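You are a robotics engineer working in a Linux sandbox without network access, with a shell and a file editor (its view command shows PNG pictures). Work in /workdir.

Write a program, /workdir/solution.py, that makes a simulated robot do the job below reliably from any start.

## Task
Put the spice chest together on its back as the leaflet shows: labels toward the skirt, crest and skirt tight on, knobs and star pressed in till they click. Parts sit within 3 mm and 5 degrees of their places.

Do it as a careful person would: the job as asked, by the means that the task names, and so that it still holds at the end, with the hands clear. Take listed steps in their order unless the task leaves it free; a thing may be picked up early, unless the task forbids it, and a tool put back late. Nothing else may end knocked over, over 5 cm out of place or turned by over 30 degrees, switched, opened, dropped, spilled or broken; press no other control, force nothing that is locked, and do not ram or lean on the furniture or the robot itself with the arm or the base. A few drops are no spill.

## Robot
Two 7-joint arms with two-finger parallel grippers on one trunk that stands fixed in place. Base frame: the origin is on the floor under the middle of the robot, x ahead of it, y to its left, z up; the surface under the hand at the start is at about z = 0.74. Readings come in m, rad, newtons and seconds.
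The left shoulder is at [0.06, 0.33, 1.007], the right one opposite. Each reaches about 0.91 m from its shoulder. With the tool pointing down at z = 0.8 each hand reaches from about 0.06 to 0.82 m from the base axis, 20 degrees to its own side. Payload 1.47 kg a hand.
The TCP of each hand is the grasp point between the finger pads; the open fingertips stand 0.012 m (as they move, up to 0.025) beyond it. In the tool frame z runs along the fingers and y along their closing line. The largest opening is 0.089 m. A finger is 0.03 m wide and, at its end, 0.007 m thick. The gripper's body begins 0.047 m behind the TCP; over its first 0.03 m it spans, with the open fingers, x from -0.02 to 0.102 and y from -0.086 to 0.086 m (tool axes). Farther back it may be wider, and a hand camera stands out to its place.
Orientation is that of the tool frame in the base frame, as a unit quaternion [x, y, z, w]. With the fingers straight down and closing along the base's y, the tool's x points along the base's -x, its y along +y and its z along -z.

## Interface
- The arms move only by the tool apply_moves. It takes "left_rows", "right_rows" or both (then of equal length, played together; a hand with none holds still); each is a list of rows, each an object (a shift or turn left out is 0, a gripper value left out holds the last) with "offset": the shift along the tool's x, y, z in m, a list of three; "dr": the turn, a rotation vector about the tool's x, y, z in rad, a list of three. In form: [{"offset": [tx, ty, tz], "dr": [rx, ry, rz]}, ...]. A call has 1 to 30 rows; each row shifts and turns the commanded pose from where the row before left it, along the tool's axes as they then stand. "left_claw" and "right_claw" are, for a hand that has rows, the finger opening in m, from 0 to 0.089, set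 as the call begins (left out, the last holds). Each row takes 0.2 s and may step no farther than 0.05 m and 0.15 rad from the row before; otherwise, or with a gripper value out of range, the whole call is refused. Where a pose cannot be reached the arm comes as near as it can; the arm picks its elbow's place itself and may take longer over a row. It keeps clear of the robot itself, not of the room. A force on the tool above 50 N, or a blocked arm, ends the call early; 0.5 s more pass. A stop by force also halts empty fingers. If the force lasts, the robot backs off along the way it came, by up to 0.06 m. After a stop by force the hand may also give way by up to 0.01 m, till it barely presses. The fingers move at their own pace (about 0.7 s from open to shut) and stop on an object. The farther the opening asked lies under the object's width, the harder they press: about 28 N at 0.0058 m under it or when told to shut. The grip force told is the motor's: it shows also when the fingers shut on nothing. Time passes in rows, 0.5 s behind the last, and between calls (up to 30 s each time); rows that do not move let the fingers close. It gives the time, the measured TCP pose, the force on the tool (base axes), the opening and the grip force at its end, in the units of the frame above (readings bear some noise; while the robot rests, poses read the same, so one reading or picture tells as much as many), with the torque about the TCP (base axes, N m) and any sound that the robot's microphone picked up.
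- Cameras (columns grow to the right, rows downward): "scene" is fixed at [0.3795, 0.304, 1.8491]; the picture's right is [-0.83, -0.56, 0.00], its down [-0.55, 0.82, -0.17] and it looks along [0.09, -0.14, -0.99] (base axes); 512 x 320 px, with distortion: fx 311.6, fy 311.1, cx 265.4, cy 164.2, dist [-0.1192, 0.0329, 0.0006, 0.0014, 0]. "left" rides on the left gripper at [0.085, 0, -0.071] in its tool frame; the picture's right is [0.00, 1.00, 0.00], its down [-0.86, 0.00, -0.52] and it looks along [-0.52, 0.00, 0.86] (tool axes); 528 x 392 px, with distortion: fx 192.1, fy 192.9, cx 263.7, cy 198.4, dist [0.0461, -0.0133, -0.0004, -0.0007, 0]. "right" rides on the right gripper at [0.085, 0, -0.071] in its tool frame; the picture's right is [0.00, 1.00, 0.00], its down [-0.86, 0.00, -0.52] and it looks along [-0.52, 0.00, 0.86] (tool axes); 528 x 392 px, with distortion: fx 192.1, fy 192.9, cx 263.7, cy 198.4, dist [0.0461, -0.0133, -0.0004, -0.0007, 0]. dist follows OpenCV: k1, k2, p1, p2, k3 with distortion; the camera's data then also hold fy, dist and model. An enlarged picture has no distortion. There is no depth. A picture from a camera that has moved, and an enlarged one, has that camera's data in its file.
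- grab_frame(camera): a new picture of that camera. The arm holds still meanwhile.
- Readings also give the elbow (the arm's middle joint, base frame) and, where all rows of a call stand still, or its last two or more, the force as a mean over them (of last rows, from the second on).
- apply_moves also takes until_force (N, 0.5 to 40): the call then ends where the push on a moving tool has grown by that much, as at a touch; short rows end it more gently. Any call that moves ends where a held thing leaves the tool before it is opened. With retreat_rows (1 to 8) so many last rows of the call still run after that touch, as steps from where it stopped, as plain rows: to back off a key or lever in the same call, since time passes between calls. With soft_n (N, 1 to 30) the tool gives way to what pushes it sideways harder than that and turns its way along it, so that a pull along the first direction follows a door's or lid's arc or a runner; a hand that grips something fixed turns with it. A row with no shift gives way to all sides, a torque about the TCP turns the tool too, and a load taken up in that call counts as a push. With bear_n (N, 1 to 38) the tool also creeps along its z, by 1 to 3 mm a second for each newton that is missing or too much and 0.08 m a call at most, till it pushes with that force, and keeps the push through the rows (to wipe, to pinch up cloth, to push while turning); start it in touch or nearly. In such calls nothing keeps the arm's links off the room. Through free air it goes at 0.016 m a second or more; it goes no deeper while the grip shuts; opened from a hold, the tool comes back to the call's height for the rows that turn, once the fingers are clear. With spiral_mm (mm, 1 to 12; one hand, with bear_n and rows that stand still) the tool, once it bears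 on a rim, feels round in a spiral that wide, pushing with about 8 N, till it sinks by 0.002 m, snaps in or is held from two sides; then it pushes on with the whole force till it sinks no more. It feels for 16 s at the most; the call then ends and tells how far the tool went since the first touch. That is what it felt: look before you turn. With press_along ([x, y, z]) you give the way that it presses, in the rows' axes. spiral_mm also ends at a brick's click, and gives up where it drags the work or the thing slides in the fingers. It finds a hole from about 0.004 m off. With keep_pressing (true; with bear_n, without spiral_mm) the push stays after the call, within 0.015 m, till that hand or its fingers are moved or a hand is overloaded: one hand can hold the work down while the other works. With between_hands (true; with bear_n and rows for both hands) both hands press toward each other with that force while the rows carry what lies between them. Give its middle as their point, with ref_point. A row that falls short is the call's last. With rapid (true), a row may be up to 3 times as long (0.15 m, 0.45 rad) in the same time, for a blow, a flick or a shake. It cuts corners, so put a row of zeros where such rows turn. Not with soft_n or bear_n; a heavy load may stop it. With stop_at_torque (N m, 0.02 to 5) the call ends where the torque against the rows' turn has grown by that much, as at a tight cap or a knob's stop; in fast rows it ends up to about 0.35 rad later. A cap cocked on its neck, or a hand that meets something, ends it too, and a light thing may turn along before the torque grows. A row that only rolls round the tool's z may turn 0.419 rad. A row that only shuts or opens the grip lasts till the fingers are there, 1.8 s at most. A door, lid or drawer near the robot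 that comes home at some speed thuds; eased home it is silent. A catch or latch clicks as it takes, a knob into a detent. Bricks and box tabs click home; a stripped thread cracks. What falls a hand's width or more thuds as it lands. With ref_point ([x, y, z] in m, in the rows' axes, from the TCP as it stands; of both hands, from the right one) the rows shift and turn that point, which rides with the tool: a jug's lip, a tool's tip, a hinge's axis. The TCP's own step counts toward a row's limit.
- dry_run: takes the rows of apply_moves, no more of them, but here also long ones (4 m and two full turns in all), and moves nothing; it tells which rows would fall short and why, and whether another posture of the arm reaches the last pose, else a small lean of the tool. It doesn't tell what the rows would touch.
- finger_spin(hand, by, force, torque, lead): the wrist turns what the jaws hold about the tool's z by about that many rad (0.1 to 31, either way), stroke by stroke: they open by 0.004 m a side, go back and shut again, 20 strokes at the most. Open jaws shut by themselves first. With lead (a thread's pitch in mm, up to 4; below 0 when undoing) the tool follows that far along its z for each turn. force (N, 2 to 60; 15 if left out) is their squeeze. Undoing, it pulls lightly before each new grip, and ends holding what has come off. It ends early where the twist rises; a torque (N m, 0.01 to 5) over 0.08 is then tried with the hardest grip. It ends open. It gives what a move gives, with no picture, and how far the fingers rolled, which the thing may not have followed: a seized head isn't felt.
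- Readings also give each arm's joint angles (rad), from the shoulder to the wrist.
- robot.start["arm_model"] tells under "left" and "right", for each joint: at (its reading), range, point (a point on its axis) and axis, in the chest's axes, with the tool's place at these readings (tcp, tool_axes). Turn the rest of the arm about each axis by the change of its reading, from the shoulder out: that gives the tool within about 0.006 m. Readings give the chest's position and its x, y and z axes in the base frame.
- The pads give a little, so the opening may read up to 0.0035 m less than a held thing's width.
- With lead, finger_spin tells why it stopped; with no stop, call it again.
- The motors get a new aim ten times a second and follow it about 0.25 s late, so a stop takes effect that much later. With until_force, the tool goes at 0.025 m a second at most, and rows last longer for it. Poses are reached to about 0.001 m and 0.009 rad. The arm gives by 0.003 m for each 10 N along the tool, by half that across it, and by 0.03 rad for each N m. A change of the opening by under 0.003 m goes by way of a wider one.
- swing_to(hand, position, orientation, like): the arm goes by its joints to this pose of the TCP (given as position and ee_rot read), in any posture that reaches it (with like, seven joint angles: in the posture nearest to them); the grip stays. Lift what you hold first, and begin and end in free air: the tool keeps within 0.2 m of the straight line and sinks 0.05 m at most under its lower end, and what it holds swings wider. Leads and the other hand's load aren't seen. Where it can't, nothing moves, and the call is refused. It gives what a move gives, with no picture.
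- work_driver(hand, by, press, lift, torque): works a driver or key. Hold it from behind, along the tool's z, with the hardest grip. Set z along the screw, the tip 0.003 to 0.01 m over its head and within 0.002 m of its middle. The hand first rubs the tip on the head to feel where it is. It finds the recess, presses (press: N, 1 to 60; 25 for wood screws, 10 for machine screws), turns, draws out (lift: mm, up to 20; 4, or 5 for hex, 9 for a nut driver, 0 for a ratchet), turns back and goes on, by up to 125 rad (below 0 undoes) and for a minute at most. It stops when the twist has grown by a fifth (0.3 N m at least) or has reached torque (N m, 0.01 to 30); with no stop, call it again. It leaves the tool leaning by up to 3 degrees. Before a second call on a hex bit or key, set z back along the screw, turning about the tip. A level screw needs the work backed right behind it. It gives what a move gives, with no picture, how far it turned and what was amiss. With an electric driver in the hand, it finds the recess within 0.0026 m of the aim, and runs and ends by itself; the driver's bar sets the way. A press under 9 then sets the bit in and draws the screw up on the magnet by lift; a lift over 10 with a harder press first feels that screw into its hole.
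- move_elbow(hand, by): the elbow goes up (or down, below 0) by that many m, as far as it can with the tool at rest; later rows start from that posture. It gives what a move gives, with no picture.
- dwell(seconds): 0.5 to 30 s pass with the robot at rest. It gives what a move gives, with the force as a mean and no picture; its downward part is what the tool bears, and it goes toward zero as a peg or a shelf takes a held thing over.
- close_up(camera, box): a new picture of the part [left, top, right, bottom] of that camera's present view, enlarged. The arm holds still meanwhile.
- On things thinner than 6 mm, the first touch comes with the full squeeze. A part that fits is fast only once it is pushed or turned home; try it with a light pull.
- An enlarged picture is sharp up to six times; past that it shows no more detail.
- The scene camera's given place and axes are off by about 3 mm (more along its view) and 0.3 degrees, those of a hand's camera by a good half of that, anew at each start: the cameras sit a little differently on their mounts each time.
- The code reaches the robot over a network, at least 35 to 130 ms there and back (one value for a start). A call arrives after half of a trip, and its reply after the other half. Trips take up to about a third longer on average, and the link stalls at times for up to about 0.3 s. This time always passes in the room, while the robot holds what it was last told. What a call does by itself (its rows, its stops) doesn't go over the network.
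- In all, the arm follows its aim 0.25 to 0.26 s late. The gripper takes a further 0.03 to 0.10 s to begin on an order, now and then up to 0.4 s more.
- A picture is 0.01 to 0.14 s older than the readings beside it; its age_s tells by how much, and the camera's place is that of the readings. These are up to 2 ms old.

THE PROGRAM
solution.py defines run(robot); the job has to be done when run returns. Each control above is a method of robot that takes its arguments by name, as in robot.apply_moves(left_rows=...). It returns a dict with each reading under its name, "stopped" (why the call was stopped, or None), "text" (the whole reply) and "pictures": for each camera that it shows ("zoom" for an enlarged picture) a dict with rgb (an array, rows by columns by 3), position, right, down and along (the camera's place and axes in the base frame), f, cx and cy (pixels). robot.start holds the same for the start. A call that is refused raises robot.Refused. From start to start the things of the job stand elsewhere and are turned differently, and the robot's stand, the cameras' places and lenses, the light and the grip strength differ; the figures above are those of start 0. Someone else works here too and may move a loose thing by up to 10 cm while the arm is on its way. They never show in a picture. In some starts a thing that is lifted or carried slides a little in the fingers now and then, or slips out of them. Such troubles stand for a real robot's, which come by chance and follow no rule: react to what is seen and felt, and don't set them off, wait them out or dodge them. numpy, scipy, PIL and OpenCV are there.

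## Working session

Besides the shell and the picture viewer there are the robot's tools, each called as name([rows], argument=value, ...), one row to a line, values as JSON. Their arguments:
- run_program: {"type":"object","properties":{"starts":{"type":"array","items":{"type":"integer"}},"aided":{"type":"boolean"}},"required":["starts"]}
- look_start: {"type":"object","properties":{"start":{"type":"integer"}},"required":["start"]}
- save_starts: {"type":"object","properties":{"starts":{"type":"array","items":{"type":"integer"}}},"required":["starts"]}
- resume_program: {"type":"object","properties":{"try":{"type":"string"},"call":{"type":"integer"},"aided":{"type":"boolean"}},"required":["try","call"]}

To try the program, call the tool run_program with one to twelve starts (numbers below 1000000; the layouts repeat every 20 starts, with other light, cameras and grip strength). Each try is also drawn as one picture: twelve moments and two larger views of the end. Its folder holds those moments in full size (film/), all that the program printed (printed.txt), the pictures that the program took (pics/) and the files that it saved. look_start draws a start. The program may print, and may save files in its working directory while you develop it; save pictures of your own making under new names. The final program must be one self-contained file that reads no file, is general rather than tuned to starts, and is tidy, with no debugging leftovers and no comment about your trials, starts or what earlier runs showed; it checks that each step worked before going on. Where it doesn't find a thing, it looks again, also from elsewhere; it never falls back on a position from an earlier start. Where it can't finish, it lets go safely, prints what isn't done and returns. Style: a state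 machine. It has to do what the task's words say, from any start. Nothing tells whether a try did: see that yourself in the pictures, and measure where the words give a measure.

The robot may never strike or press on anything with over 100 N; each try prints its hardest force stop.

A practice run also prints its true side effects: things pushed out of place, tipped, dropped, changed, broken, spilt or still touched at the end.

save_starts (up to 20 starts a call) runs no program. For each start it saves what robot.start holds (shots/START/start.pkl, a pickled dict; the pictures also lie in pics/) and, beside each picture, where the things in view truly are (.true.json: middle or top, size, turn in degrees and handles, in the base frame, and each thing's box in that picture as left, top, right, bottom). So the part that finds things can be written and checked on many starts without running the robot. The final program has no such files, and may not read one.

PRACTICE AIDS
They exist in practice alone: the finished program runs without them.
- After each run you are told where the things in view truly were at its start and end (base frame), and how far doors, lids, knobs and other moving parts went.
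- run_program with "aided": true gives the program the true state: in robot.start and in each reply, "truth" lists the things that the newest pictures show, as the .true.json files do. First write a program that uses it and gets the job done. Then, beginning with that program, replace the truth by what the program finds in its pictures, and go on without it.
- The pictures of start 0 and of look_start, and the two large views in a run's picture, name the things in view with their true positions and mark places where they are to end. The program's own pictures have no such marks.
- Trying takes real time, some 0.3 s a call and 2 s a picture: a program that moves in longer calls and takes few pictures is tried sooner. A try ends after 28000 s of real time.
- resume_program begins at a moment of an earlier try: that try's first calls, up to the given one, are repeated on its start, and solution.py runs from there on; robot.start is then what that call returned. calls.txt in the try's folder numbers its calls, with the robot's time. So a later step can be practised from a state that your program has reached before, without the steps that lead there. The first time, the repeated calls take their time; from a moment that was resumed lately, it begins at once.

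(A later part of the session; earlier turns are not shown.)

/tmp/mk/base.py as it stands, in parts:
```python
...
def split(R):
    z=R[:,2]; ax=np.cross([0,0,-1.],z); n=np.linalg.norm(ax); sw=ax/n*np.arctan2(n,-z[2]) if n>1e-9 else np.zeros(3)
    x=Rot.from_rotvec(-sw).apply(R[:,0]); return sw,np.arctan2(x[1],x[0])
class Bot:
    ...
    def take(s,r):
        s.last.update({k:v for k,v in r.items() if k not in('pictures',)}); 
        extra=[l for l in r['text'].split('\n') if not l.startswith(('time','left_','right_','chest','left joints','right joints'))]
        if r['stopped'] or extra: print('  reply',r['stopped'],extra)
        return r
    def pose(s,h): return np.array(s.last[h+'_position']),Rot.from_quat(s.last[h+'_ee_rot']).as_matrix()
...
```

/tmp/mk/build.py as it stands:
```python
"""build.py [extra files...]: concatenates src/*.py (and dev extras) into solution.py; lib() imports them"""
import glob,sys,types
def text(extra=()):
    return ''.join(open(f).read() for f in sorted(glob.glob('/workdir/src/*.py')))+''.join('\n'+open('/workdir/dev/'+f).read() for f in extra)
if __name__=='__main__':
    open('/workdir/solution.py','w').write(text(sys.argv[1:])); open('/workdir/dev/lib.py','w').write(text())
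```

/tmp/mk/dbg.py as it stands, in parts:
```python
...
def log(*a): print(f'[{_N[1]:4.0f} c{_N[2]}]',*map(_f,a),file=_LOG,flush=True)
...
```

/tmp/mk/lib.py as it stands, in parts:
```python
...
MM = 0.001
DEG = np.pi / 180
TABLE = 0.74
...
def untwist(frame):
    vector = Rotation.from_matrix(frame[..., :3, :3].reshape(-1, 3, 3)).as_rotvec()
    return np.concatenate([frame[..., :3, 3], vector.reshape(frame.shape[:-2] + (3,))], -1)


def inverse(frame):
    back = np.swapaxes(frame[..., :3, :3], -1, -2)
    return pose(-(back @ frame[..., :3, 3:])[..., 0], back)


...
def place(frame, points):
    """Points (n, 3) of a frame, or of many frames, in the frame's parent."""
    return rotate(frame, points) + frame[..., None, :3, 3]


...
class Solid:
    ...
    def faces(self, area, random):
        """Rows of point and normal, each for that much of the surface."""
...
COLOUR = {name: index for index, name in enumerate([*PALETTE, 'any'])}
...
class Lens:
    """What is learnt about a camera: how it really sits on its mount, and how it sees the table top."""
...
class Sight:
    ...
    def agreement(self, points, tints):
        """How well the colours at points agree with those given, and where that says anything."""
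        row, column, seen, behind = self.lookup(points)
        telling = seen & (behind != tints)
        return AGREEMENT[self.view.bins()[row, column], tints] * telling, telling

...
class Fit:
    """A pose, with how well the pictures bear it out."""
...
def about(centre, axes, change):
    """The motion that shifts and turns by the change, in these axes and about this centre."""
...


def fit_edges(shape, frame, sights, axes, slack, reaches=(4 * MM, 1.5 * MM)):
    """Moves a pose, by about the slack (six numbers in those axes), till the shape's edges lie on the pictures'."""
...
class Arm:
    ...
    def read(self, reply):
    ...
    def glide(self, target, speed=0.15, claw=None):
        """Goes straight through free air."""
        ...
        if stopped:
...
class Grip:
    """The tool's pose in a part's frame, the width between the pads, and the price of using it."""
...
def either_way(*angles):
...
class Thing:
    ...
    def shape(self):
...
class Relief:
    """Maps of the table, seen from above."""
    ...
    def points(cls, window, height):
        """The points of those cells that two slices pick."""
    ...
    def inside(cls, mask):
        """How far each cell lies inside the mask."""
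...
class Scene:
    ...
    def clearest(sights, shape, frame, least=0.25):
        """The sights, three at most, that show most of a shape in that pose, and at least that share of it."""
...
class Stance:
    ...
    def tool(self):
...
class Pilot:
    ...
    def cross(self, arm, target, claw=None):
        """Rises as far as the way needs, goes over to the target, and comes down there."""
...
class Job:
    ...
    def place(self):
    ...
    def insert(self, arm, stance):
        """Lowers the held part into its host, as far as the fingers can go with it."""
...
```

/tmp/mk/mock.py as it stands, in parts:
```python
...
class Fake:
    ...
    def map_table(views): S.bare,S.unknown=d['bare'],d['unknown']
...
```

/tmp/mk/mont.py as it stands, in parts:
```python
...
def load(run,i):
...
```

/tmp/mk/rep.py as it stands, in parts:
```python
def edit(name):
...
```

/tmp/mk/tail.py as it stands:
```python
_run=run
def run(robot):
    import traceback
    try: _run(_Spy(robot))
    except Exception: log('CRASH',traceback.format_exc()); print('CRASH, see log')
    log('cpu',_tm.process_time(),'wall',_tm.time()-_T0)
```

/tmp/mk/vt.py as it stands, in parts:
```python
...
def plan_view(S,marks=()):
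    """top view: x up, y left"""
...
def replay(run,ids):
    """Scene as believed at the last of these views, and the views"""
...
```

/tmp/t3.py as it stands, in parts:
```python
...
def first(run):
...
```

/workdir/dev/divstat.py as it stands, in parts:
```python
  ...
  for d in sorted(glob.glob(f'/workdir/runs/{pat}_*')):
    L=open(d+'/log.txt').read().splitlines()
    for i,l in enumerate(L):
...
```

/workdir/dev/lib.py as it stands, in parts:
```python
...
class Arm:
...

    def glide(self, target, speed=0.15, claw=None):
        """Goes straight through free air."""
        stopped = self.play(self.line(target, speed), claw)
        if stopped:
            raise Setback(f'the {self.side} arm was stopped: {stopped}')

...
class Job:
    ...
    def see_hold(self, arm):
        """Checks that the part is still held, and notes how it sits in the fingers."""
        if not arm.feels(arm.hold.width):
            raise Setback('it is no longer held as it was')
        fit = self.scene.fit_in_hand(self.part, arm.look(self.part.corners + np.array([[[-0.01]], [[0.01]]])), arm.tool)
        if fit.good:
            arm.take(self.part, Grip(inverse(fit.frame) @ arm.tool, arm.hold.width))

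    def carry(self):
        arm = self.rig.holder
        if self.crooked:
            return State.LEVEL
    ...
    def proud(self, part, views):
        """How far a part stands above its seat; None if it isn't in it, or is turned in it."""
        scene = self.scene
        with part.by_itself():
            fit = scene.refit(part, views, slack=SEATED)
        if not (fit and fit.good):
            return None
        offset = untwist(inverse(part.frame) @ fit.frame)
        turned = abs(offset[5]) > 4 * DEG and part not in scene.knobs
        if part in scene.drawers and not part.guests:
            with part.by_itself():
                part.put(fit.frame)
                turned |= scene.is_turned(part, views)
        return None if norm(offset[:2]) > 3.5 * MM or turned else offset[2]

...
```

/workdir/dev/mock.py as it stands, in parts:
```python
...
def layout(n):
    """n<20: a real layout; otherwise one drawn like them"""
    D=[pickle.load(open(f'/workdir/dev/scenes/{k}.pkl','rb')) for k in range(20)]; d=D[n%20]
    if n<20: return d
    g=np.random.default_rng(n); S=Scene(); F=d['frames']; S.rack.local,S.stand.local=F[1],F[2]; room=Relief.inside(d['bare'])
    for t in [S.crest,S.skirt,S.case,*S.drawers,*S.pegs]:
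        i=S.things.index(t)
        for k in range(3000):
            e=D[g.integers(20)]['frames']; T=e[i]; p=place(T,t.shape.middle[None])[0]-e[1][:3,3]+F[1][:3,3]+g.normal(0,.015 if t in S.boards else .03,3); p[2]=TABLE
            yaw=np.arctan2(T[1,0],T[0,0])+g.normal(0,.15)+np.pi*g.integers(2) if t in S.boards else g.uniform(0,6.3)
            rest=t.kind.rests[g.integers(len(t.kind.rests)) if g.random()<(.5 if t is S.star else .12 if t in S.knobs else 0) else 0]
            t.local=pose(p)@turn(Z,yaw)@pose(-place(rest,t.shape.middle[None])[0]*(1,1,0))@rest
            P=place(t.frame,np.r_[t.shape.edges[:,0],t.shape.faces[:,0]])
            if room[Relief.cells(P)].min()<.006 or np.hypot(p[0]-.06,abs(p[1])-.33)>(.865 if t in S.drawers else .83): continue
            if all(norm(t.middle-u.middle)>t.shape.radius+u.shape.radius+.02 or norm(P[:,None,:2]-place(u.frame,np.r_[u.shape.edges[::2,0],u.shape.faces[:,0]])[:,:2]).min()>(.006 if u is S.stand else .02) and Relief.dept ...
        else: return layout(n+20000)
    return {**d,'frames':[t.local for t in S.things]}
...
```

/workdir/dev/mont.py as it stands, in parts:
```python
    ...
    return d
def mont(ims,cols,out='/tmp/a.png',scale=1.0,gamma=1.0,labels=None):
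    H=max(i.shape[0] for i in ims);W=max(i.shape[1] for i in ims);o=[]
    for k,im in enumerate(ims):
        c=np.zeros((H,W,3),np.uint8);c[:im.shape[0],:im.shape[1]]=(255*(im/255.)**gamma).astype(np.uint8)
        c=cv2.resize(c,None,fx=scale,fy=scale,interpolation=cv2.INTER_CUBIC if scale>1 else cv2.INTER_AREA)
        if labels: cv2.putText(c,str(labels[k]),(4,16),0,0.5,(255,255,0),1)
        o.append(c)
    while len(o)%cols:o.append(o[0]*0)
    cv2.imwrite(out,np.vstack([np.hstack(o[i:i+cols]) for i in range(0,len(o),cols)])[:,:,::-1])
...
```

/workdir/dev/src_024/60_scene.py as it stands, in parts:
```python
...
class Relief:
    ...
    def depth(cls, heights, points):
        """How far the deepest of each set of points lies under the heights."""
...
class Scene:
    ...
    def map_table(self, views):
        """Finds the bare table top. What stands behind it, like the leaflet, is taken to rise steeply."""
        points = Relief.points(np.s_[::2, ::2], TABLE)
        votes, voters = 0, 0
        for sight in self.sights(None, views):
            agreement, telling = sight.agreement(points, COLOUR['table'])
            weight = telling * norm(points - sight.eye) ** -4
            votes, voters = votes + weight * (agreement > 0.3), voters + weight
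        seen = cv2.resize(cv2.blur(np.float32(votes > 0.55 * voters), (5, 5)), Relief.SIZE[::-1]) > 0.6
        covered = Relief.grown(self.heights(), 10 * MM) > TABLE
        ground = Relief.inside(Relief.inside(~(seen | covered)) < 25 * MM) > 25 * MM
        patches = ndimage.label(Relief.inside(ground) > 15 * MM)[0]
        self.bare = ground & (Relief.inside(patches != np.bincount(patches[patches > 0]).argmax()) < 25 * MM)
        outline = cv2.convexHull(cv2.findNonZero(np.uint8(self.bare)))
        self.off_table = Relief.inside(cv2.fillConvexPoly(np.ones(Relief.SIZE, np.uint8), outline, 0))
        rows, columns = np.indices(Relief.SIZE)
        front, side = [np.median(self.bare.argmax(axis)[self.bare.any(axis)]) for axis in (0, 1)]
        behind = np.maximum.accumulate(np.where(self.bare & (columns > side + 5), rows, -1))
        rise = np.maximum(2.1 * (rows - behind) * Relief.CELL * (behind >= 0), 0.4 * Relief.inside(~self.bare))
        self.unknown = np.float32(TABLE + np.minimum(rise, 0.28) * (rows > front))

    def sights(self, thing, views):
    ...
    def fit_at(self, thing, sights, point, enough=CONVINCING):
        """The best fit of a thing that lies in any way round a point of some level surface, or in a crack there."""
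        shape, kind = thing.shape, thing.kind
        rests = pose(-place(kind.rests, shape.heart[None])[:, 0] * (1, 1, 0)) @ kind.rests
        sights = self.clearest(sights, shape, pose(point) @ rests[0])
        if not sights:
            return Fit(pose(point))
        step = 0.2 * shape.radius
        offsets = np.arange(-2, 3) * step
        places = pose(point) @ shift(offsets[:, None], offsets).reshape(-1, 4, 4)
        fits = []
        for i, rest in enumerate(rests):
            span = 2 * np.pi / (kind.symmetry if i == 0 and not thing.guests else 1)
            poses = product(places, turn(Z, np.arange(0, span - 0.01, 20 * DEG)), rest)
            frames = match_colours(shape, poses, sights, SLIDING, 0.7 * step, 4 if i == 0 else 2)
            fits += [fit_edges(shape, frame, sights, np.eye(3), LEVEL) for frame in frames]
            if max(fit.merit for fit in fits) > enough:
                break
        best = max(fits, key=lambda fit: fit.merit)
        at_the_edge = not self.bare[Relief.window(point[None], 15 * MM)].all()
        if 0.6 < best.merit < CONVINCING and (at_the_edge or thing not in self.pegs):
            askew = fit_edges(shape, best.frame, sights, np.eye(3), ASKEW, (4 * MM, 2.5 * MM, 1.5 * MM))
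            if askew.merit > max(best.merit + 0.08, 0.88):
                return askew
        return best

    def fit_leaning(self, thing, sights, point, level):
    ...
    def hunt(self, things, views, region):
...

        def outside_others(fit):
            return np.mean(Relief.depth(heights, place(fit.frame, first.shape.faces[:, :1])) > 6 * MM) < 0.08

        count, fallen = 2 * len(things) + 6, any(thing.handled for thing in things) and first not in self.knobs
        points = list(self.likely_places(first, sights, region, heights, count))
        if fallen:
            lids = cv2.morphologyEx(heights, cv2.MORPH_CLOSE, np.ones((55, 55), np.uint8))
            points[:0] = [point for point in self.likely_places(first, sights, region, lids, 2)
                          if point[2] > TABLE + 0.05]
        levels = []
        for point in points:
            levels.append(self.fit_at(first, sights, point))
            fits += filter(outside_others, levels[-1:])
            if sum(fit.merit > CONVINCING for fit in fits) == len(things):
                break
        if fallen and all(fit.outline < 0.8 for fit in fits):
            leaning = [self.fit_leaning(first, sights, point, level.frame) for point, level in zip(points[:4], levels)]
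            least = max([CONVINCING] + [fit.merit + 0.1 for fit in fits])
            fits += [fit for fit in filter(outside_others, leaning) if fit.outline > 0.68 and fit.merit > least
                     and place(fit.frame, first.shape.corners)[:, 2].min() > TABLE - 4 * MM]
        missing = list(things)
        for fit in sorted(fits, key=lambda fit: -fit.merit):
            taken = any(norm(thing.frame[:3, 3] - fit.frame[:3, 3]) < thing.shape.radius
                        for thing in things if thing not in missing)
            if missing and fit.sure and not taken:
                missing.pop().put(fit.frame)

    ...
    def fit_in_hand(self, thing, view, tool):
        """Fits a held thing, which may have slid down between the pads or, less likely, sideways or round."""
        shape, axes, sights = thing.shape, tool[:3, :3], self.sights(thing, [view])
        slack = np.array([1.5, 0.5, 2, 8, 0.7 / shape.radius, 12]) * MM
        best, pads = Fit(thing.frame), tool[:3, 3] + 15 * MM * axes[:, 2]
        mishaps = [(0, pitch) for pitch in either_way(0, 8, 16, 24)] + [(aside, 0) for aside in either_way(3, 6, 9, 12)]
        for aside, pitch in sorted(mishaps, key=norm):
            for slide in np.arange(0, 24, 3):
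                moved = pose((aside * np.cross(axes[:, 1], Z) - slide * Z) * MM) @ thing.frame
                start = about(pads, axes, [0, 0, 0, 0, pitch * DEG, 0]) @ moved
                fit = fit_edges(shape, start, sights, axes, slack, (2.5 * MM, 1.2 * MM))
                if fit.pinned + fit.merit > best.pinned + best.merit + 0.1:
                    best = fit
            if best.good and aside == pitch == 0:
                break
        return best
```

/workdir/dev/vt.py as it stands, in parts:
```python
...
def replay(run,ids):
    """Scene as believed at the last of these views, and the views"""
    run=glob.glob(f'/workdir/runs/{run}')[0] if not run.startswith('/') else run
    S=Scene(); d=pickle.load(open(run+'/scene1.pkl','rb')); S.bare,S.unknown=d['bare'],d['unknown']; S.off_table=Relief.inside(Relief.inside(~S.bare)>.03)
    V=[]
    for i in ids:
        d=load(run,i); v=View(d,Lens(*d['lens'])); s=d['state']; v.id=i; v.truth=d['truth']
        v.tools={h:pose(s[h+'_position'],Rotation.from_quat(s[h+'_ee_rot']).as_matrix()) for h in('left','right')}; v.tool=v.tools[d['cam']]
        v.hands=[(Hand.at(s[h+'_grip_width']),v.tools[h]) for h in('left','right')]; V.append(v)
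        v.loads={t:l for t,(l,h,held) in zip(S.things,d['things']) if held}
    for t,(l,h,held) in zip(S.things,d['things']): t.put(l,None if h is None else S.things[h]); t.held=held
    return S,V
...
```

```bash
cd /workdir/dev; cat >> vt.py <<'E'

def first_survey(run):
    """scene after the first survey, and its views with the learnt lenses"""
    run=glob.glob(f'/workdir/runs/{run}')[0] if not run.startswith('/') else run
    S,V=replay(run,range(1,13)); lens={}
    for i in range(12,len(glob.glob(run+'/v*.pkl'))):
        x=pickle.load(open(f'{run}/v{i:03d}.pkl','rb')); lens.setdefault(x['cam'],Lens(*x['lens']))
        if len(lens)==2: break
    if len(lens)<2: return None,None
    for k,v in enumerate(V[:11]): v.lens=lens['left' if k<6 else 'right']
    return S,V[:11]
E
cat > /tmp/t23.py <<'E'
import sys; sys.path.insert(0,'/workdir/dev')
from rp import *
ims=[]
for run in sorted(glob.glob('/workdir/runs/024_start*')):
    S,V=first_survey(run)
    print(run[-2:],[len(S.clearest(S.sights(t,V),t.shape,t.frame)) for t in S.pegs if t.frame is not None])
    t0=time.time()
    sights=S.sights(None,V)
    solid=np.ones((140,220),bool); tall=0
    for h in np.arange(1,8)*.035:
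        pts=Relief.points(np.s_[::4,::4],TABLE+h)
        free=np.max([cv2.blur(np.float32(s.agreement(pts,COLOUR['table'])[0]>.3),(3,3)) for s in sights],0)>.8
        solid=cv2.dilate(np.uint8(solid),np.ones((3,3),np.uint8)).astype(bool)&~free if h>.04 else ~S.bare[::4,::4]&~free
        tall=np.maximum(tall,solid*(h+.035))
    print(time.time()-t0)
    S.unknown=TABLE+cv2.resize(np.float32(tall),Relief.SIZE[::-1])
    im=plan_view(S); cv2.putText(im,run[-2:],(5,25),0,.9,(255,255,0),2); ims.append(cv2.resize(im,None,fx=.7,fy=.7,interpolation=cv2.INTER_AREA))
cv2.imwrite('/tmp/a.png',np.vstack([np.hstack(ims[i:i+3]) for i in range(0,12,3)])[...,::-1])
E
python /tmp/t23.py
```

```text
81 [3, 3, 3, 3, 3, 3, 3]
0.2520277500152588
82 [3, 3, 3, 3, 3, 3, 3]
0.25487709045410156
84 [3, 3, 3, 3, 3, 3]
0.2606220245361328
85 [3, 3, 3, 2, 3, 3, 3]
0.2561776638031006
87 [3, 3, 3, 3, 3, 3, 3]
0.2503793239593506
88 [3, 3, 3, 3, 3, 3, 3]
0.23313212394714355
89 [3, 3, 3, 3, 3, 3, 3]
0.225083589553833
92 [3, 3, 3, 3, 3, 3, 3]
0.23157763481140137
93 [3, 3, 3, 3, 3, 3, 3]
0.23589062690734863
95 [3, 3, 3, 3, 3, 3, 3]
0.24522709846496582
96 [3, 3, 3, 3, 3, 3, 3]
0.24441766738891602
97 [3, 3, 3, 3, 3, 3]
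0.2407844066619873
```

View /tmp/a.png

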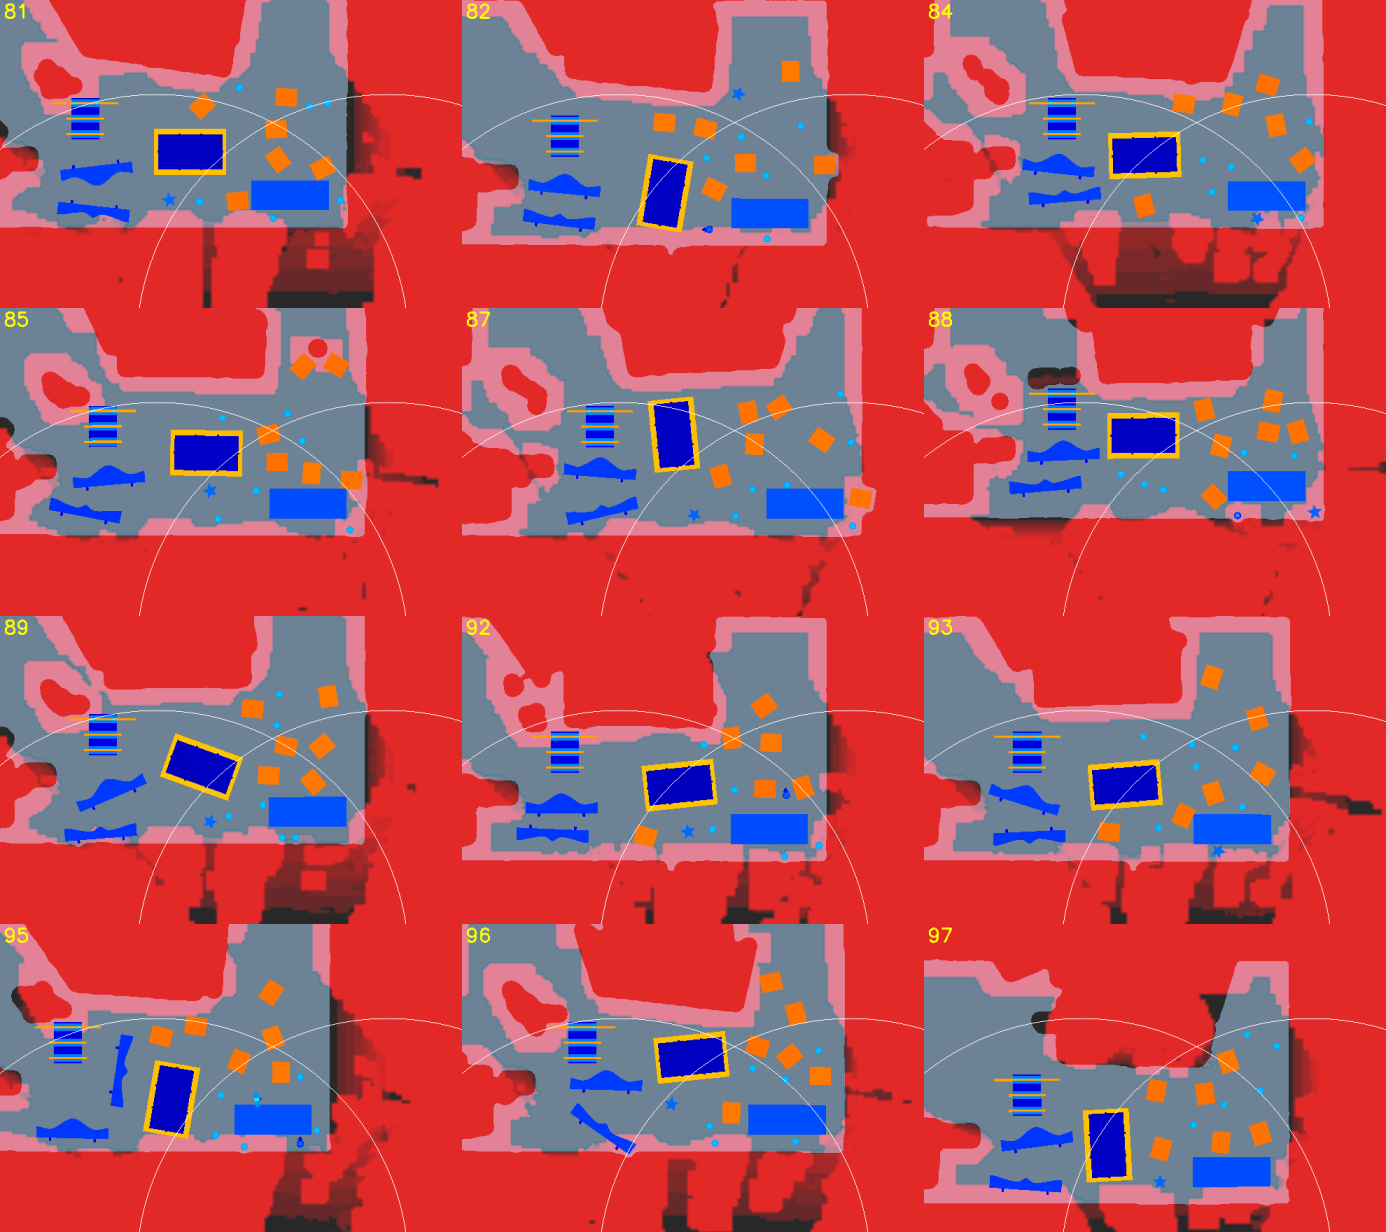

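```bash
cd /workdir/dev; cat > /tmp/t23.py <<'E'
import sys; sys.path.insert(0,'/workdir/dev')
from rp import *
ims=[]
for run in sorted(glob.glob('/workdir/runs/02[34]_start*')):
    S,V=first_survey(run)
    pts=Relief.points(np.s_[::2,::2],TABLE)
    against=0
    for s in S.sights(None,V):
        a,t=s.agreement(pts,COLOUR['table']); against=against+(t&(a<.3))*1.
    against=cv2.resize(cv2.blur(np.float32(against),(5,5)),Relief.SIZE[::-1])
    between=np.maximum.accumulate(S.bare)&np.maximum.accumulate(S.bare[::-1])[::-1]
    foreign=Relief.inside(between&~S.bare&(against>1.5))>.016
    tall=np.clip(.3-6*Relief.inside(~foreign),0,.2)
    S.unknown=np.maximum(TABLE+tall,TABLE+.1*(S.unknown-TABLE))
    im=plan_view(S); cv2.putText(im,run[-2:],(5,25),0,.9,(255,255,0),2); ims.append(cv2.resize(im,None,fx=.52,fy=.52,interpolation=cv2.INTER_AREA))
cv2.imwrite('/tmp/a.png',np.vstack([np.hstack(ims[i:i+4]) for i in range(0,24,4)])[...,::-1])
E
python /tmp/t23.py
```

```text
(no output)
```

View /tmp/a.png

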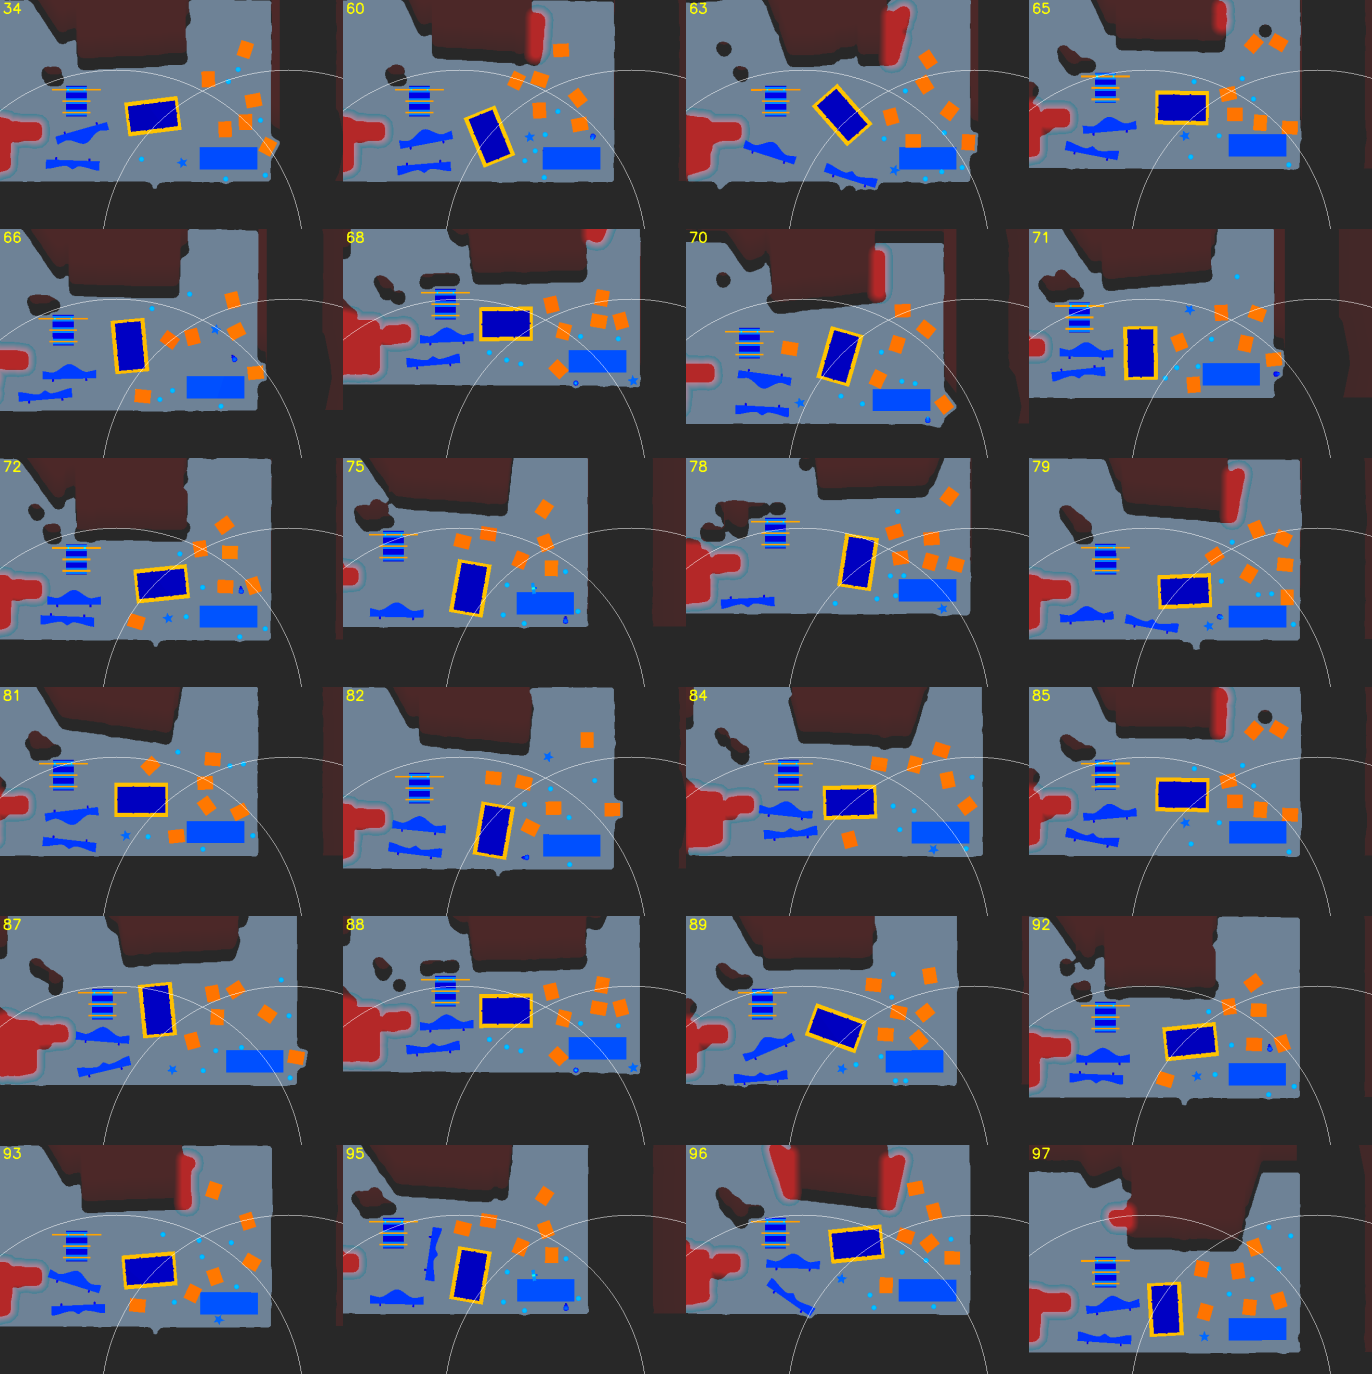

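```bash
cd /workdir; cat > /tmp/e1.py <<'E'
import sys; sys.path.insert(0,'/workdir/dev')
from rep import *
with edit('60') as r:
    r('''        """Finds the bare table top. What stands behind it, like the leaflet, is taken to rise steeply."""
        points = Relief.points(np.s_[::2, ::2], TABLE)
        votes, voters = 0, 0
''','''        """Finds the bare table top.

        What stands behind it, like the leaflet, is taken to rise steeply, and strange things on it to be tall.
        """
        points = Relief.points(np.s_[::2, ::2], TABLE)
        votes, voters, doubters = 0, 0, 0
''')
    r('''        seen = cv2.resize(cv2.blur(np.float32(votes > 0.55 * voters), (5, 5)), Relief.SIZE[::-1]) > 0.6
''','''            doubters += telling & (agreement <= 0.3)
        seen, denied = [cv2.resize(cv2.blur(np.float32(verdict), (5, 5)), Relief.SIZE[::-1]) > 0.6
                        for verdict in (votes > 0.55 * voters, doubters > 1)]
''')
    r('''        self.unknown = np.float32(TABLE + np.minimum(rise, 0.28) * (rows > front))
''','''        amid = cv2.morphologyEx(np.uint8(self.bare), cv2.MORPH_CLOSE, np.ones((125, 1), np.uint8), borderValue=0) > 0
        strange = Relief.inside(amid & denied & ~self.bare) > 16 * MM
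        rise = np.maximum(rise, np.minimum(0.3 - 6 * Relief.inside(~strange), 0.2))
        self.unknown = np.float32(TABLE + np.minimum(rise, 0.28) * (rows > front))
''')
    r('''        def outside_others(fit):
            return np.mean(Relief.depth(heights, place(fit.frame, first.shape.faces[:, :1])) > 6 * MM) < 0.08
''','''        def credible(fit):
            """It isn't inside something else and, if it is small, more than one view shows it."""
            return (np.mean(Relief.depth(heights, place(fit.frame, first.shape.faces[:, :1])) > 6 * MM) < 0.08
                    and (first not in self.pegs or len(self.clearest(sights, first.shape, fit.frame)) > 1))
''')
    r('filter(outside_others, levels[-1:])','filter(credible, levels[-1:])')
    r('filter(outside_others, leaning)','filter(credible, leaning)')
    r.between('        slack = np.array([1.5, 0.5, 2, 8,','        return best\n' if False else '                fit = fit_edges(shape, start, sights, axes, slack, (2.5','''        spins = either_way(5, 10, 15) * (thing is self.star)
        slack = np.array([1.5, 0.5, 2, 8, 0.7 / shape.radius, 50 if spins else 12]) * MM
        best, pads = Fit(thing.frame), tool[:3, 3] + 15 * MM * axes[:, 2]
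        mishaps = ([(0, pitch, 0) for pitch in either_way(0, 8, 16, 24)] + [(0, 0, spin) for spin in spins]
                   + [(aside, 0, 0) for aside in either_way(3, 6, 9, 12)])
        for aside, pitch, spin in sorted(mishaps, key=norm):
            for slide in np.arange(0, 24, 3):
                moved = pose((aside * np.cross(axes[:, 1], Z) - slide * Z) * MM) @ thing.frame
                start = about(pads, axes, [0, 0, 0, 0, pitch * DEG, spin * DEG]) @ moved
''')
    r('if best.good and aside == pitch == 0:','if best.good and aside == pitch == spin == 0 and not spins:')
with edit('80') as r:
    r('''        """Checks that the part is still held, and notes how it sits in the fingers."""
''','''        """Checks that the part is still held, and notes how it sits in the fingers.

        The star can't be turned once it has clicked in, so it is gripped anew unless it is seen clearly.
        """
''')
    r('''            arm.take(self.part, Grip(inverse(fit.frame) @ arm.tool, arm.hold.width))

    def carry''','''            arm.take(self.part, Grip(inverse(fit.frame) @ arm.tool, arm.hold.width))
        elif self.part is self.scene.star and self.moves[self.part] < 5:
            self.must_stop = True

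    def carry''')
E
cat dev/rep.py; python /tmp/e1.py; sed -n '/def fit_in_hand/,$p' src/60_scene.py; python dev/build.py dbg.py tail.py; cat > /tmp/t24.py <<'E'
import sys,re; sys.path.insert(0,'/workdir/dev')
from rp import *
for run in sorted(glob.glob('/workdir/runs/02[34]_start*')):
    for m in re.finditer(r'hand star v (\d+) (.*)',open(run+'/log.txt').read()):
        S,V=replay(run,[int(m[1])]); t0=time.time(); f=S.fit_in_hand(S.star,V[0],V[0].tool)
        print(run[-3:],m[2][:50],'->',f'{f.outline:.2f} {f.colour:.2f}',(untwist(inverse(S.star.frame)@f.frame)*np.r_[[1000]*3,[57.3]*3]).round(1),round(time.time()-t0,1))
E
python /tmp/t24.py
```

```text
def edit(name):
    import glob
    return Ed(glob.glob(f'/workdir/src/{name}*.py')[0])
class Ed:
    def __init__(s,p): s.p=p; s.s=open(p).read()
    def __enter__(s): return s
    def __exit__(s,t,*a):
        if t is None: open(s.p,'w').write(s.s)
    def __call__(s,a,b):
        assert s.s.count(a)==1,(s.s.count(a),a); s.s=s.s.replace(a,b)
    def between(s,a,z,b):
        i=s.s.index(a); j=s.s.index(z,i) if z else len(s.s); s.s=s.s[:i]+b+s.s[j:]
    def fit_in_hand(self, thing, view, tool):
        """Fits a held thing, which may have slid down between the pads or, less likely, sideways or round."""
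        shape, axes, sights = thing.shape, tool[:3, :3], self.sights(thing, [view])
        spins = either_way(5, 10, 15) * (thing is self.star)
        slack = np.array([1.5, 0.5, 2, 8, 0.7 / shape.radius, 50 if spins else 12]) * MM
        best, pads = Fit(thing.frame), tool[:3, 3] + 15 * MM * axes[:, 2]
        mishaps = ([(0, pitch, 0) for pitch in either_way(0, 8, 16, 24)] + [(0, 0, spin) for spin in spins]
                   + [(aside, 0, 0) for aside in either_way(3, 6, 9, 12)])
        for aside, pitch, spin in sorted(mishaps, key=norm):
            for slide in np.arange(0, 24, 3):
                moved = pose((aside * np.cross(axes[:, 1], Z) - slide * Z) * MM) @ thing.frame
                start = about(pads, axes, [0, 0, 0, 0, pitch * DEG, spin * DEG]) @ moved
                fit = fit_edges(shape, start, sights, axes, slack, (2.5 * MM, 1.2 * MM))
                if fit.pinned + fit.merit > best.pinned + best.merit + 0.1:
                    best = fit
            if best.good and aside == pitch == spin == 0 and not spins:
                break
        return best
134 ok 0.85 0.75 (0.4 0.1 -0.4 0.1 -0.2 -0.3) lean 0.3 -> 0.86 0.74 [ 0.4  0.1 -0.4  0.  -0.1 -0.7] 1.1
t60 ok 0.83 0.81 (0.0 -0.1 0.5 0.1 0.2 0.1) lean 0.37 -> 0.83 0.80 [ 0.1 -0.1  0.5  0.   0.2  0.3] 1.1
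t63 ok 0.84 0.61 (0.2 -0.4 0.6 -0.0 0.2 -0.1) lean 0.3 -> 0.84 0.60 [ 0.2 -0.3  0.5 -0.   0.3 -0.3] 1.1
t65 ok 0.83 0.51 (-0.4 -0.2 0.1 0.1 0.3 0.2) lean 0.30 -> 0.83 0.50 [-0.4 -0.2  0.1  0.1  0.3  0.4] 0.9
t66 ok 0.91 0.83 (0.0 -0.3 0.5 -0.1 0.1 -0.1) lean 0.2 -> 0.91 0.83 [-0.  -0.3  0.5 -0.1  0.1 -0.3] 1.2
t68 ok 0.85 0.58 (1.1 0.8 2.9 -0.1 -0.2 -0.1) lean 28. -> 0.84 0.60 [ 1.1  0.8  2.9 -0.1 -0.2 -0.2] 1.1
t68 ok 0.84 0.78 (-1.3 0.8 -1.1 -0.0 -0.3 -0.5) lean 0 -> 0.85 0.79 [-1.4  0.8 -1.  -0.1 -0.1 -1.1] 1.2
t70 ok 0.87 0.77 (-0.2 -0.4 0.0 -0.1 0.0 -0.2) lean 0. -> 0.86 0.76 [-0.2 -0.4  0.  -0.   0.1 -0.5] 1.2
t71 ok 0.85 0.71 (0.9 0.3 0.4 0.0 -0.1 -0.1) lean 0.10 -> 0.85 0.72 [ 0.9  0.3  0.4  0.  -0.1 -0.3] 1.2
t78 ok 0.84 0.73 (0.8 0.6 0.1 0.1 0.0 -0.3) lean 0.14 -> 0.85 0.72 [ 0.6  0.6  0.2  0.   0.1 -0.8] 1.1
t79 ok 0.88 0.76 (0.5 0.5 0.4 0.1 -0.3 -0.3) lean 0.29 -> 0.88 0.77 [ 0.5  0.4  0.4  0.  -0.2 -0.7] 1.1
t81 ok 0.87 0.83 (-0.5 0.0 0.3 -0.1 0.4 -0.3) lean 0.2 -> 0.88 0.82 [-0.5  0.   0.3 -0.1  0.4 -0.7] 1.0
t82 ok 0.73 0.78 (0.2 -0.4 1.1 0.1 0.1 -0.8) lean 0.15 -> 0.82 0.79 [ 0.1 -0.3  1.2  0.1  1.3 -2.3] 1.0
t84 ok 0.85 0.82 (1.7 0.5 0.8 0.0 0.1 -0.4) lean 0.18 -> 0.85 0.82 [ 1.6  0.5  0.8  0.   0.3 -0.9] 1.2
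t85 ok 0.85 0.63 (-0.4 -0.5 -0.4 0.0 -0.1 -0.0) lean 0 -> 0.85 0.63 [-0.4 -0.5 -0.4  0.  -0.1 -0.1] 0.8
t85 ok 0.86 0.73 (1.1 0.7 1.1 -0.2 -0.4 0.4) lean 0.39 -> 0.87 0.73 [ 1.1  0.7  1.1 -0.1 -0.5  0.7] 1.0
t87 ok 0.87 0.60 (-0.3 -0.5 -0.1 -0.0 -0.1 -0.2) lean  -> 0.88 0.60 [-0.4 -0.5 -0.1  0.  -0.  -0.4] 0.9
t87 ok 0.87 0.73 (-0.5 -0.5 0.5 0.1 0.2 0.3) lean 0.47 -> 0.89 0.75 [-0.5 -0.5  0.5  0.1  0.2  0.8] 1.1
t88 ok 0.80 0.84 (-0.0 0.1 0.5 0.4 0.2 -0.7) lean 0.62 -> 0.83 0.85 [-0.1  0.2  0.5  0.4  0.8 -1.5] 1.1
t89 ok 0.88 0.80 (0.3 -0.1 -0.1 -0.1 -0.1 -0.4) lean 0 -> 0.89 0.80 [ 0.2 -0.1 -0.1 -0.  -0.1 -0.7] 1.1
t92 ok 0.84 0.48 (-0.4 -0.1 -0.6 -0.0 -0.3 -0.1) lean  -> 0.84 0.48 [-0.4 -0.1 -0.6  0.  -0.3 -0.2] 0.9
t92 ok 0.85 0.71 (0.1 0.5 0.7 -0.2 0.5 0.3) lean 0.36 -> 0.85 0.71 [ 0.1  0.5  0.7 -0.1  0.4  0.5] 1.1
t93 BAD 0.41 0.42 (0.0 0.2 -0.3 0.1 -0.4 -0.4) lean 0. -> 0.86 0.57 [-0.1  1.2 -0.1 -0.1  0.1 -4.9] 1.1
t95 BAD 0.49 0.54 (-1.6 0.3 0.9 -0.2 0.8 -0.1) lean 91 -> 0.66 0.64 [-2.4 -0.2  0.9 -4.1 -0.6 -0.2] 1.1
t95 ok 0.89 0.73 (0.5 0.1 0.0 -0.2 0.1 0.0) lean 0.40 -> 0.89 0.75 [ 0.5 -0.1  0.  -0.2  0.2  0.1] 1.1
t96 ok 0.84 0.71 (-0.5 -0.6 0.7 -0.3 -0.1 -0.3) lean 2 -> 0.85 0.71 [-0.8 -0.6  0.6 -0.7  0.  -1. ] 0.9
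t96 ok 0.90 0.85 (-0.3 -0.5 -0.4 0.0 -0.0 0.0) lean 0. -> 0.90 0.85 [-0.3 -0.5 -0.4  0.  -0.1  0.1] 1.1
t97 ok 0.85 0.68 (-1.0 -0.1 -0.4 -0.1 0.0 -0.2) lean 0 -> 0.86 0.67 [-1.  -0.1 -0.4 -0.   0.  -0.4] 1.0
t97 ok 0.88 0.71 (0.1 -0.4 0.6 -0.0 -0.0 -0.2) lean 0. -> 0.88 0.71 [ 0.  -0.4  0.6  0.  -0.  -0.5] 1.1
```

```bash
cd /workdir; grep -h "fit star v" runs/02[34]_start*/log.txt | awk '{print $(NF)}' | tr '\n' ' '; cat > /tmp/e2.py <<'E'
import sys; sys.path.insert(0,'/workdir/dev')
from rep import *
with edit('50') as r:
    r('def glide(self, target, speed=0.15, claw=None):','def glide(self, target, speed=0.1, claw=None):')
with edit('80') as r:
    r('turned = abs(offset[5]) > 4 * DEG and','turned = abs(offset[5]) > 4.7 * DEG and')
E
python /tmp/e2.py; python dev/build.py dbg.py tail.py; cat > /tmp/t23.py <<'E'
import sys; sys.path.insert(0,'/workdir/dev')
from rp import *
ims=[]
for run in sorted(glob.glob('/workdir/runs/02[34]_start*')):
    S,V=first_survey(run); old=S.unknown; S.map_table(V)
    d=pickle.load(open(run+'/scene1.pkl','rb')); d['unknown'],d['bare']=S.unknown,S.bare; pickle.dump(d,open('/tmp/scene_%d.pkl'%(int(run.split('start')[1])%20),'wb'))
    S.unknown=np.where(S.unknown>old+.01,S.unknown,TABLE+.1*(old-TABLE))
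    im=plan_view(S); cv2.putText(im,run[-2:],(5,25),0,.9,(255,255,0),2); ims.append(cv2.resize(im,None,fx=.35,fy=.35,interpolation=cv2.INTER_AREA))
cv2.imwrite('/tmp/a.png',np.vstack([np.hstack(ims[i:i+6]) for i in range(0,24,6)])[...,::-1])
E
python /tmp/t23.py; ls dev/scenes | head -30; ls /tmp/scene_*; sed -n 1,60p dev/mock.py
```

```text
0.1) 0.4) -0.7) -0.9) 1.4) -0.6) -1.3) -1.3) 0.0) 0.4) 0.0) 0.1) -0.3) 0.6) -0.1) -1.1) 1.0) 2.3) 1.2) 2.3) 0.3) 0.3) 0.3) -1.4) -1.4) 0.1) 0.5) 0.3) 0.6) 0.6) 0.5) 0.2) 0.2) -0.8) -0.5) 1.2) 0.9) 0.5) 0.2) -0.6) -0.1) -4.0) -4.4) -4.5) -4.4) -4.2) -4.5) -4.2) -4.6) -4.2) -4.4) -4.0) -4.5) -4.3) -4.4) -4.4) -4.4) -4.5) -0.2) 0.5) 1.0) 0.6) 0.4) 0.1) 0.pkl
1.pkl
10.pkl
11.pkl
12.pkl
13.pkl
14.pkl
15.pkl
16.pkl
17.pkl
18.pkl
19.pkl
2.pkl
3.pkl
4.pkl
5.pkl
6.pkl
7.pkl
8.pkl
9.pkl
/tmp/scene_0.pkl
/tmp/scene_1.pkl
/tmp/scene_10.pkl
/tmp/scene_11.pkl
/tmp/scene_12.pkl
/tmp/scene_13.pkl
/tmp/scene_14.pkl
/tmp/scene_15.pkl
/tmp/scene_16.pkl
/tmp/scene_17.pkl
/tmp/scene_18.pkl
/tmp/scene_19.pkl
/tmp/scene_2.pkl
/tmp/scene_3.pkl
/tmp/scene_4.pkl
/tmp/scene_5.pkl
/tmp/scene_6.pkl
/tmp/scene_7.pkl
/tmp/scene_8.pkl
/tmp/scene_9.pkl
"""oracle mock: python mock.py 0,1,2 [v]"""
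import os; os.environ['OMP_NUM_THREADS']='1'
from vt import *
import lib,sys,traceback
V=len(sys.argv)>2
class Refused(Exception): pass
class Fake:
    Refused=Refused
    def __init__(s,n):
        n%=20; f=run_dir(n)+'/start.pkl'
        s.start=pickle.load(open(f if os.path.exists(f) else f'/workdir/shots/{n}/start.pkl','rb')); s.state={k:v for k,v in s.start.items() if k.startswith(('left_','right_'))}
        s.t=0; s.calls=0; s.pics=0; s.job=None; s.warn=[]
    def tool(s,h): return pose(s.state[h+'_position'],Rotation.from_quat(s.state[h+'_ee_rot']).as_matrix())
    def set(s,h,T): s.state[h+'_joint angles']=getattr(s.job.rig,h).chain.solve(T[None])[0][0].tolist(); s.state[h+'_position']=T[:3,3].tolist(); s.state[h+'_ee_rot']=Rotation.from_matrix(T[:3,:3]).as_quat().tolist()
    def reply(s,text=''): s.calls+=1; s.t+=.1; return {**s.state,'stopped':None,'text':text,'time':s.t}
    def check(s,h,path,what):
        J=s.job; arm=getattr(J.rig,h)
        good=arm.chain.solve(path[-1:],Chain.FULL_REACH+.001)[1]
        if not good.all(): s.warn.append(f'{s.now} {what} {h} unreachable {show(path[-1]@DOWN)}')
        if J.scene.bare is None: return
        but=[J.part] if s.now=='GRIP' and J.part else []
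        with (J.part.by_itself() if but and not J.part.held else contextlib.nullcontext()): H=J.scene.heights(but)
        hd=Hand.at(s.state[h+'_grip_width']); pts=np.r_[hd.finger_points,hd.palm_points]
        if arm.load and s.now!='GRIP': pts=np.r_[pts,place(inverse(arm.hold.tool),arm.load.shape.edges[:,0])]
        d=Relief.depth(H,place(path,pts))[1:].max(initial=-1); u=Relief.depth(J.scene.unknown,place(path,pts))[1:].max(initial=-1)
        if d>0.0005 and s.now not in('PLACE','PRESS','PUSH','NUDGE') or u>0.003: s.warn.append(f'{s.now} {J.part and J.part.name} {what} {h} hits {d*1000:.1f} unknown {u*1000:.1f} at {(lambda P,M: (P[(M[Relief.cells(P)]-P[:,2]).argmax()]*1000).round())(place(path[1:],pts).reshape(-1,3),H if d>u else J.scene.unknown)} tool {show(path[-1]@DOWN)}')
    def apply_moves(s,**k):
        h='left' if 'left_rows' in k else 'right'; T=s.tool(h); P=[T]; text=''
        for r in k[h+'_rows']:
            if norm(np.array(r['offset']))>.05 or norm(np.array(r['dr']))>.15: raise RuntimeError('row too long')
            T=T@twist(np.r_[r['offset'],r['dr']]); P.append(T); s.t+=max(.2,norm(np.array(r['offset']))/.025 if 'until_force' in k else 0)
        s.t+=.5
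        if h+'_claw' in k:
            c=k[h+'_claw']; s.state[h+'_grip_width']=s.job.stance.grip.width if c==0 and s.now=='GRIP' else c; s.t+=.4*(len(P)==2)
        s.check(h,np.array(P),'rows'); s.set(h,T)
        if s.now=='PRESS': text='heard: snap'
        return s.reply(text)
    def swing_to(s,hand,position,orientation,like):
        arm=getattr(s.job.rig,hand); q0=arm.chain.solve(s.tool(hand)[None])[0][0]; q1=np.array(like)
        s.check(hand,arm.chain.forward(np.linspace(q0,q1,20))[0],'swing'); s.t+=1.2+np.abs(q1-q0).max()/.9
        s.set(hand,pose(position,Rotation.from_quat(orientation).as_matrix())); return s.reply()
    def pic(s,h):
        p=dict(s.start['pictures'][h]); F=s.tool(h)@getattr(s.job.rig,h).mount
        p['position'],p['right'],p['down'],p['along']=F[:3,3],F[:3,0],F[:3,1],F[:3,2]; s.pics+=1; s.t+=.8; return p
    def grab_frame(s,camera): return {'pictures':{camera:s.pic(camera)}}
    def close_up(s,camera,box): return {'pictures':{'zoom':s.pic(camera)}}
def layout(n):
    """n<20: a real layout; otherwise one drawn like them"""
    D=[pickle.load(open(f'/workdir/dev/scenes/{k}.pkl','rb')) for k in range(20)]; d=D[n%20]
    if n<20: return d
    g=np.random.default_rng(n); S=Scene(); F=d['frames']; S.rack.local,S.stand.local=F[1],F[2]; room=Relief.inside(d['bare'])
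    for t in [S.crest,S.skirt,S.case,*S.drawers,*S.pegs]:
        i=S.things.index(t)
        for k in range(3000):
            e=D[g.integers(20)]['frames']; T=e[i]; p=place(T,t.shape.middle[None])[0]-e[1][:3,3]+F[1][:3,3]+g.normal(0,.015 if t in S.boards else .03,3); p[2]=TABLE
            yaw=np.arctan2(T[1,0],T[0,0])+g.normal(0,.15)+np.pi*g.integers(2) if t in S.boards else g.uniform(0,6.3)
            rest=t.kind.rests[g.integers(len(t.kind.rests)) if g.random()<(.5 if t is S.star else .12 if t in S.knobs else 0) else 0]
            t.local=pose(p)@turn(Z,yaw)@pose(-place(rest,t.shape.middle[None])[0]*(1,1,0))@rest
            P=place(t.frame,np.r_[t.shape.edges[:,0],t.shape.faces[:,0]])
            if room[Relief.cells(P)].min()<.006 or np.hypot(p[0]-.06,abs(p[1])-.33)>(.865 if t in S.drawers else .83): continue
```

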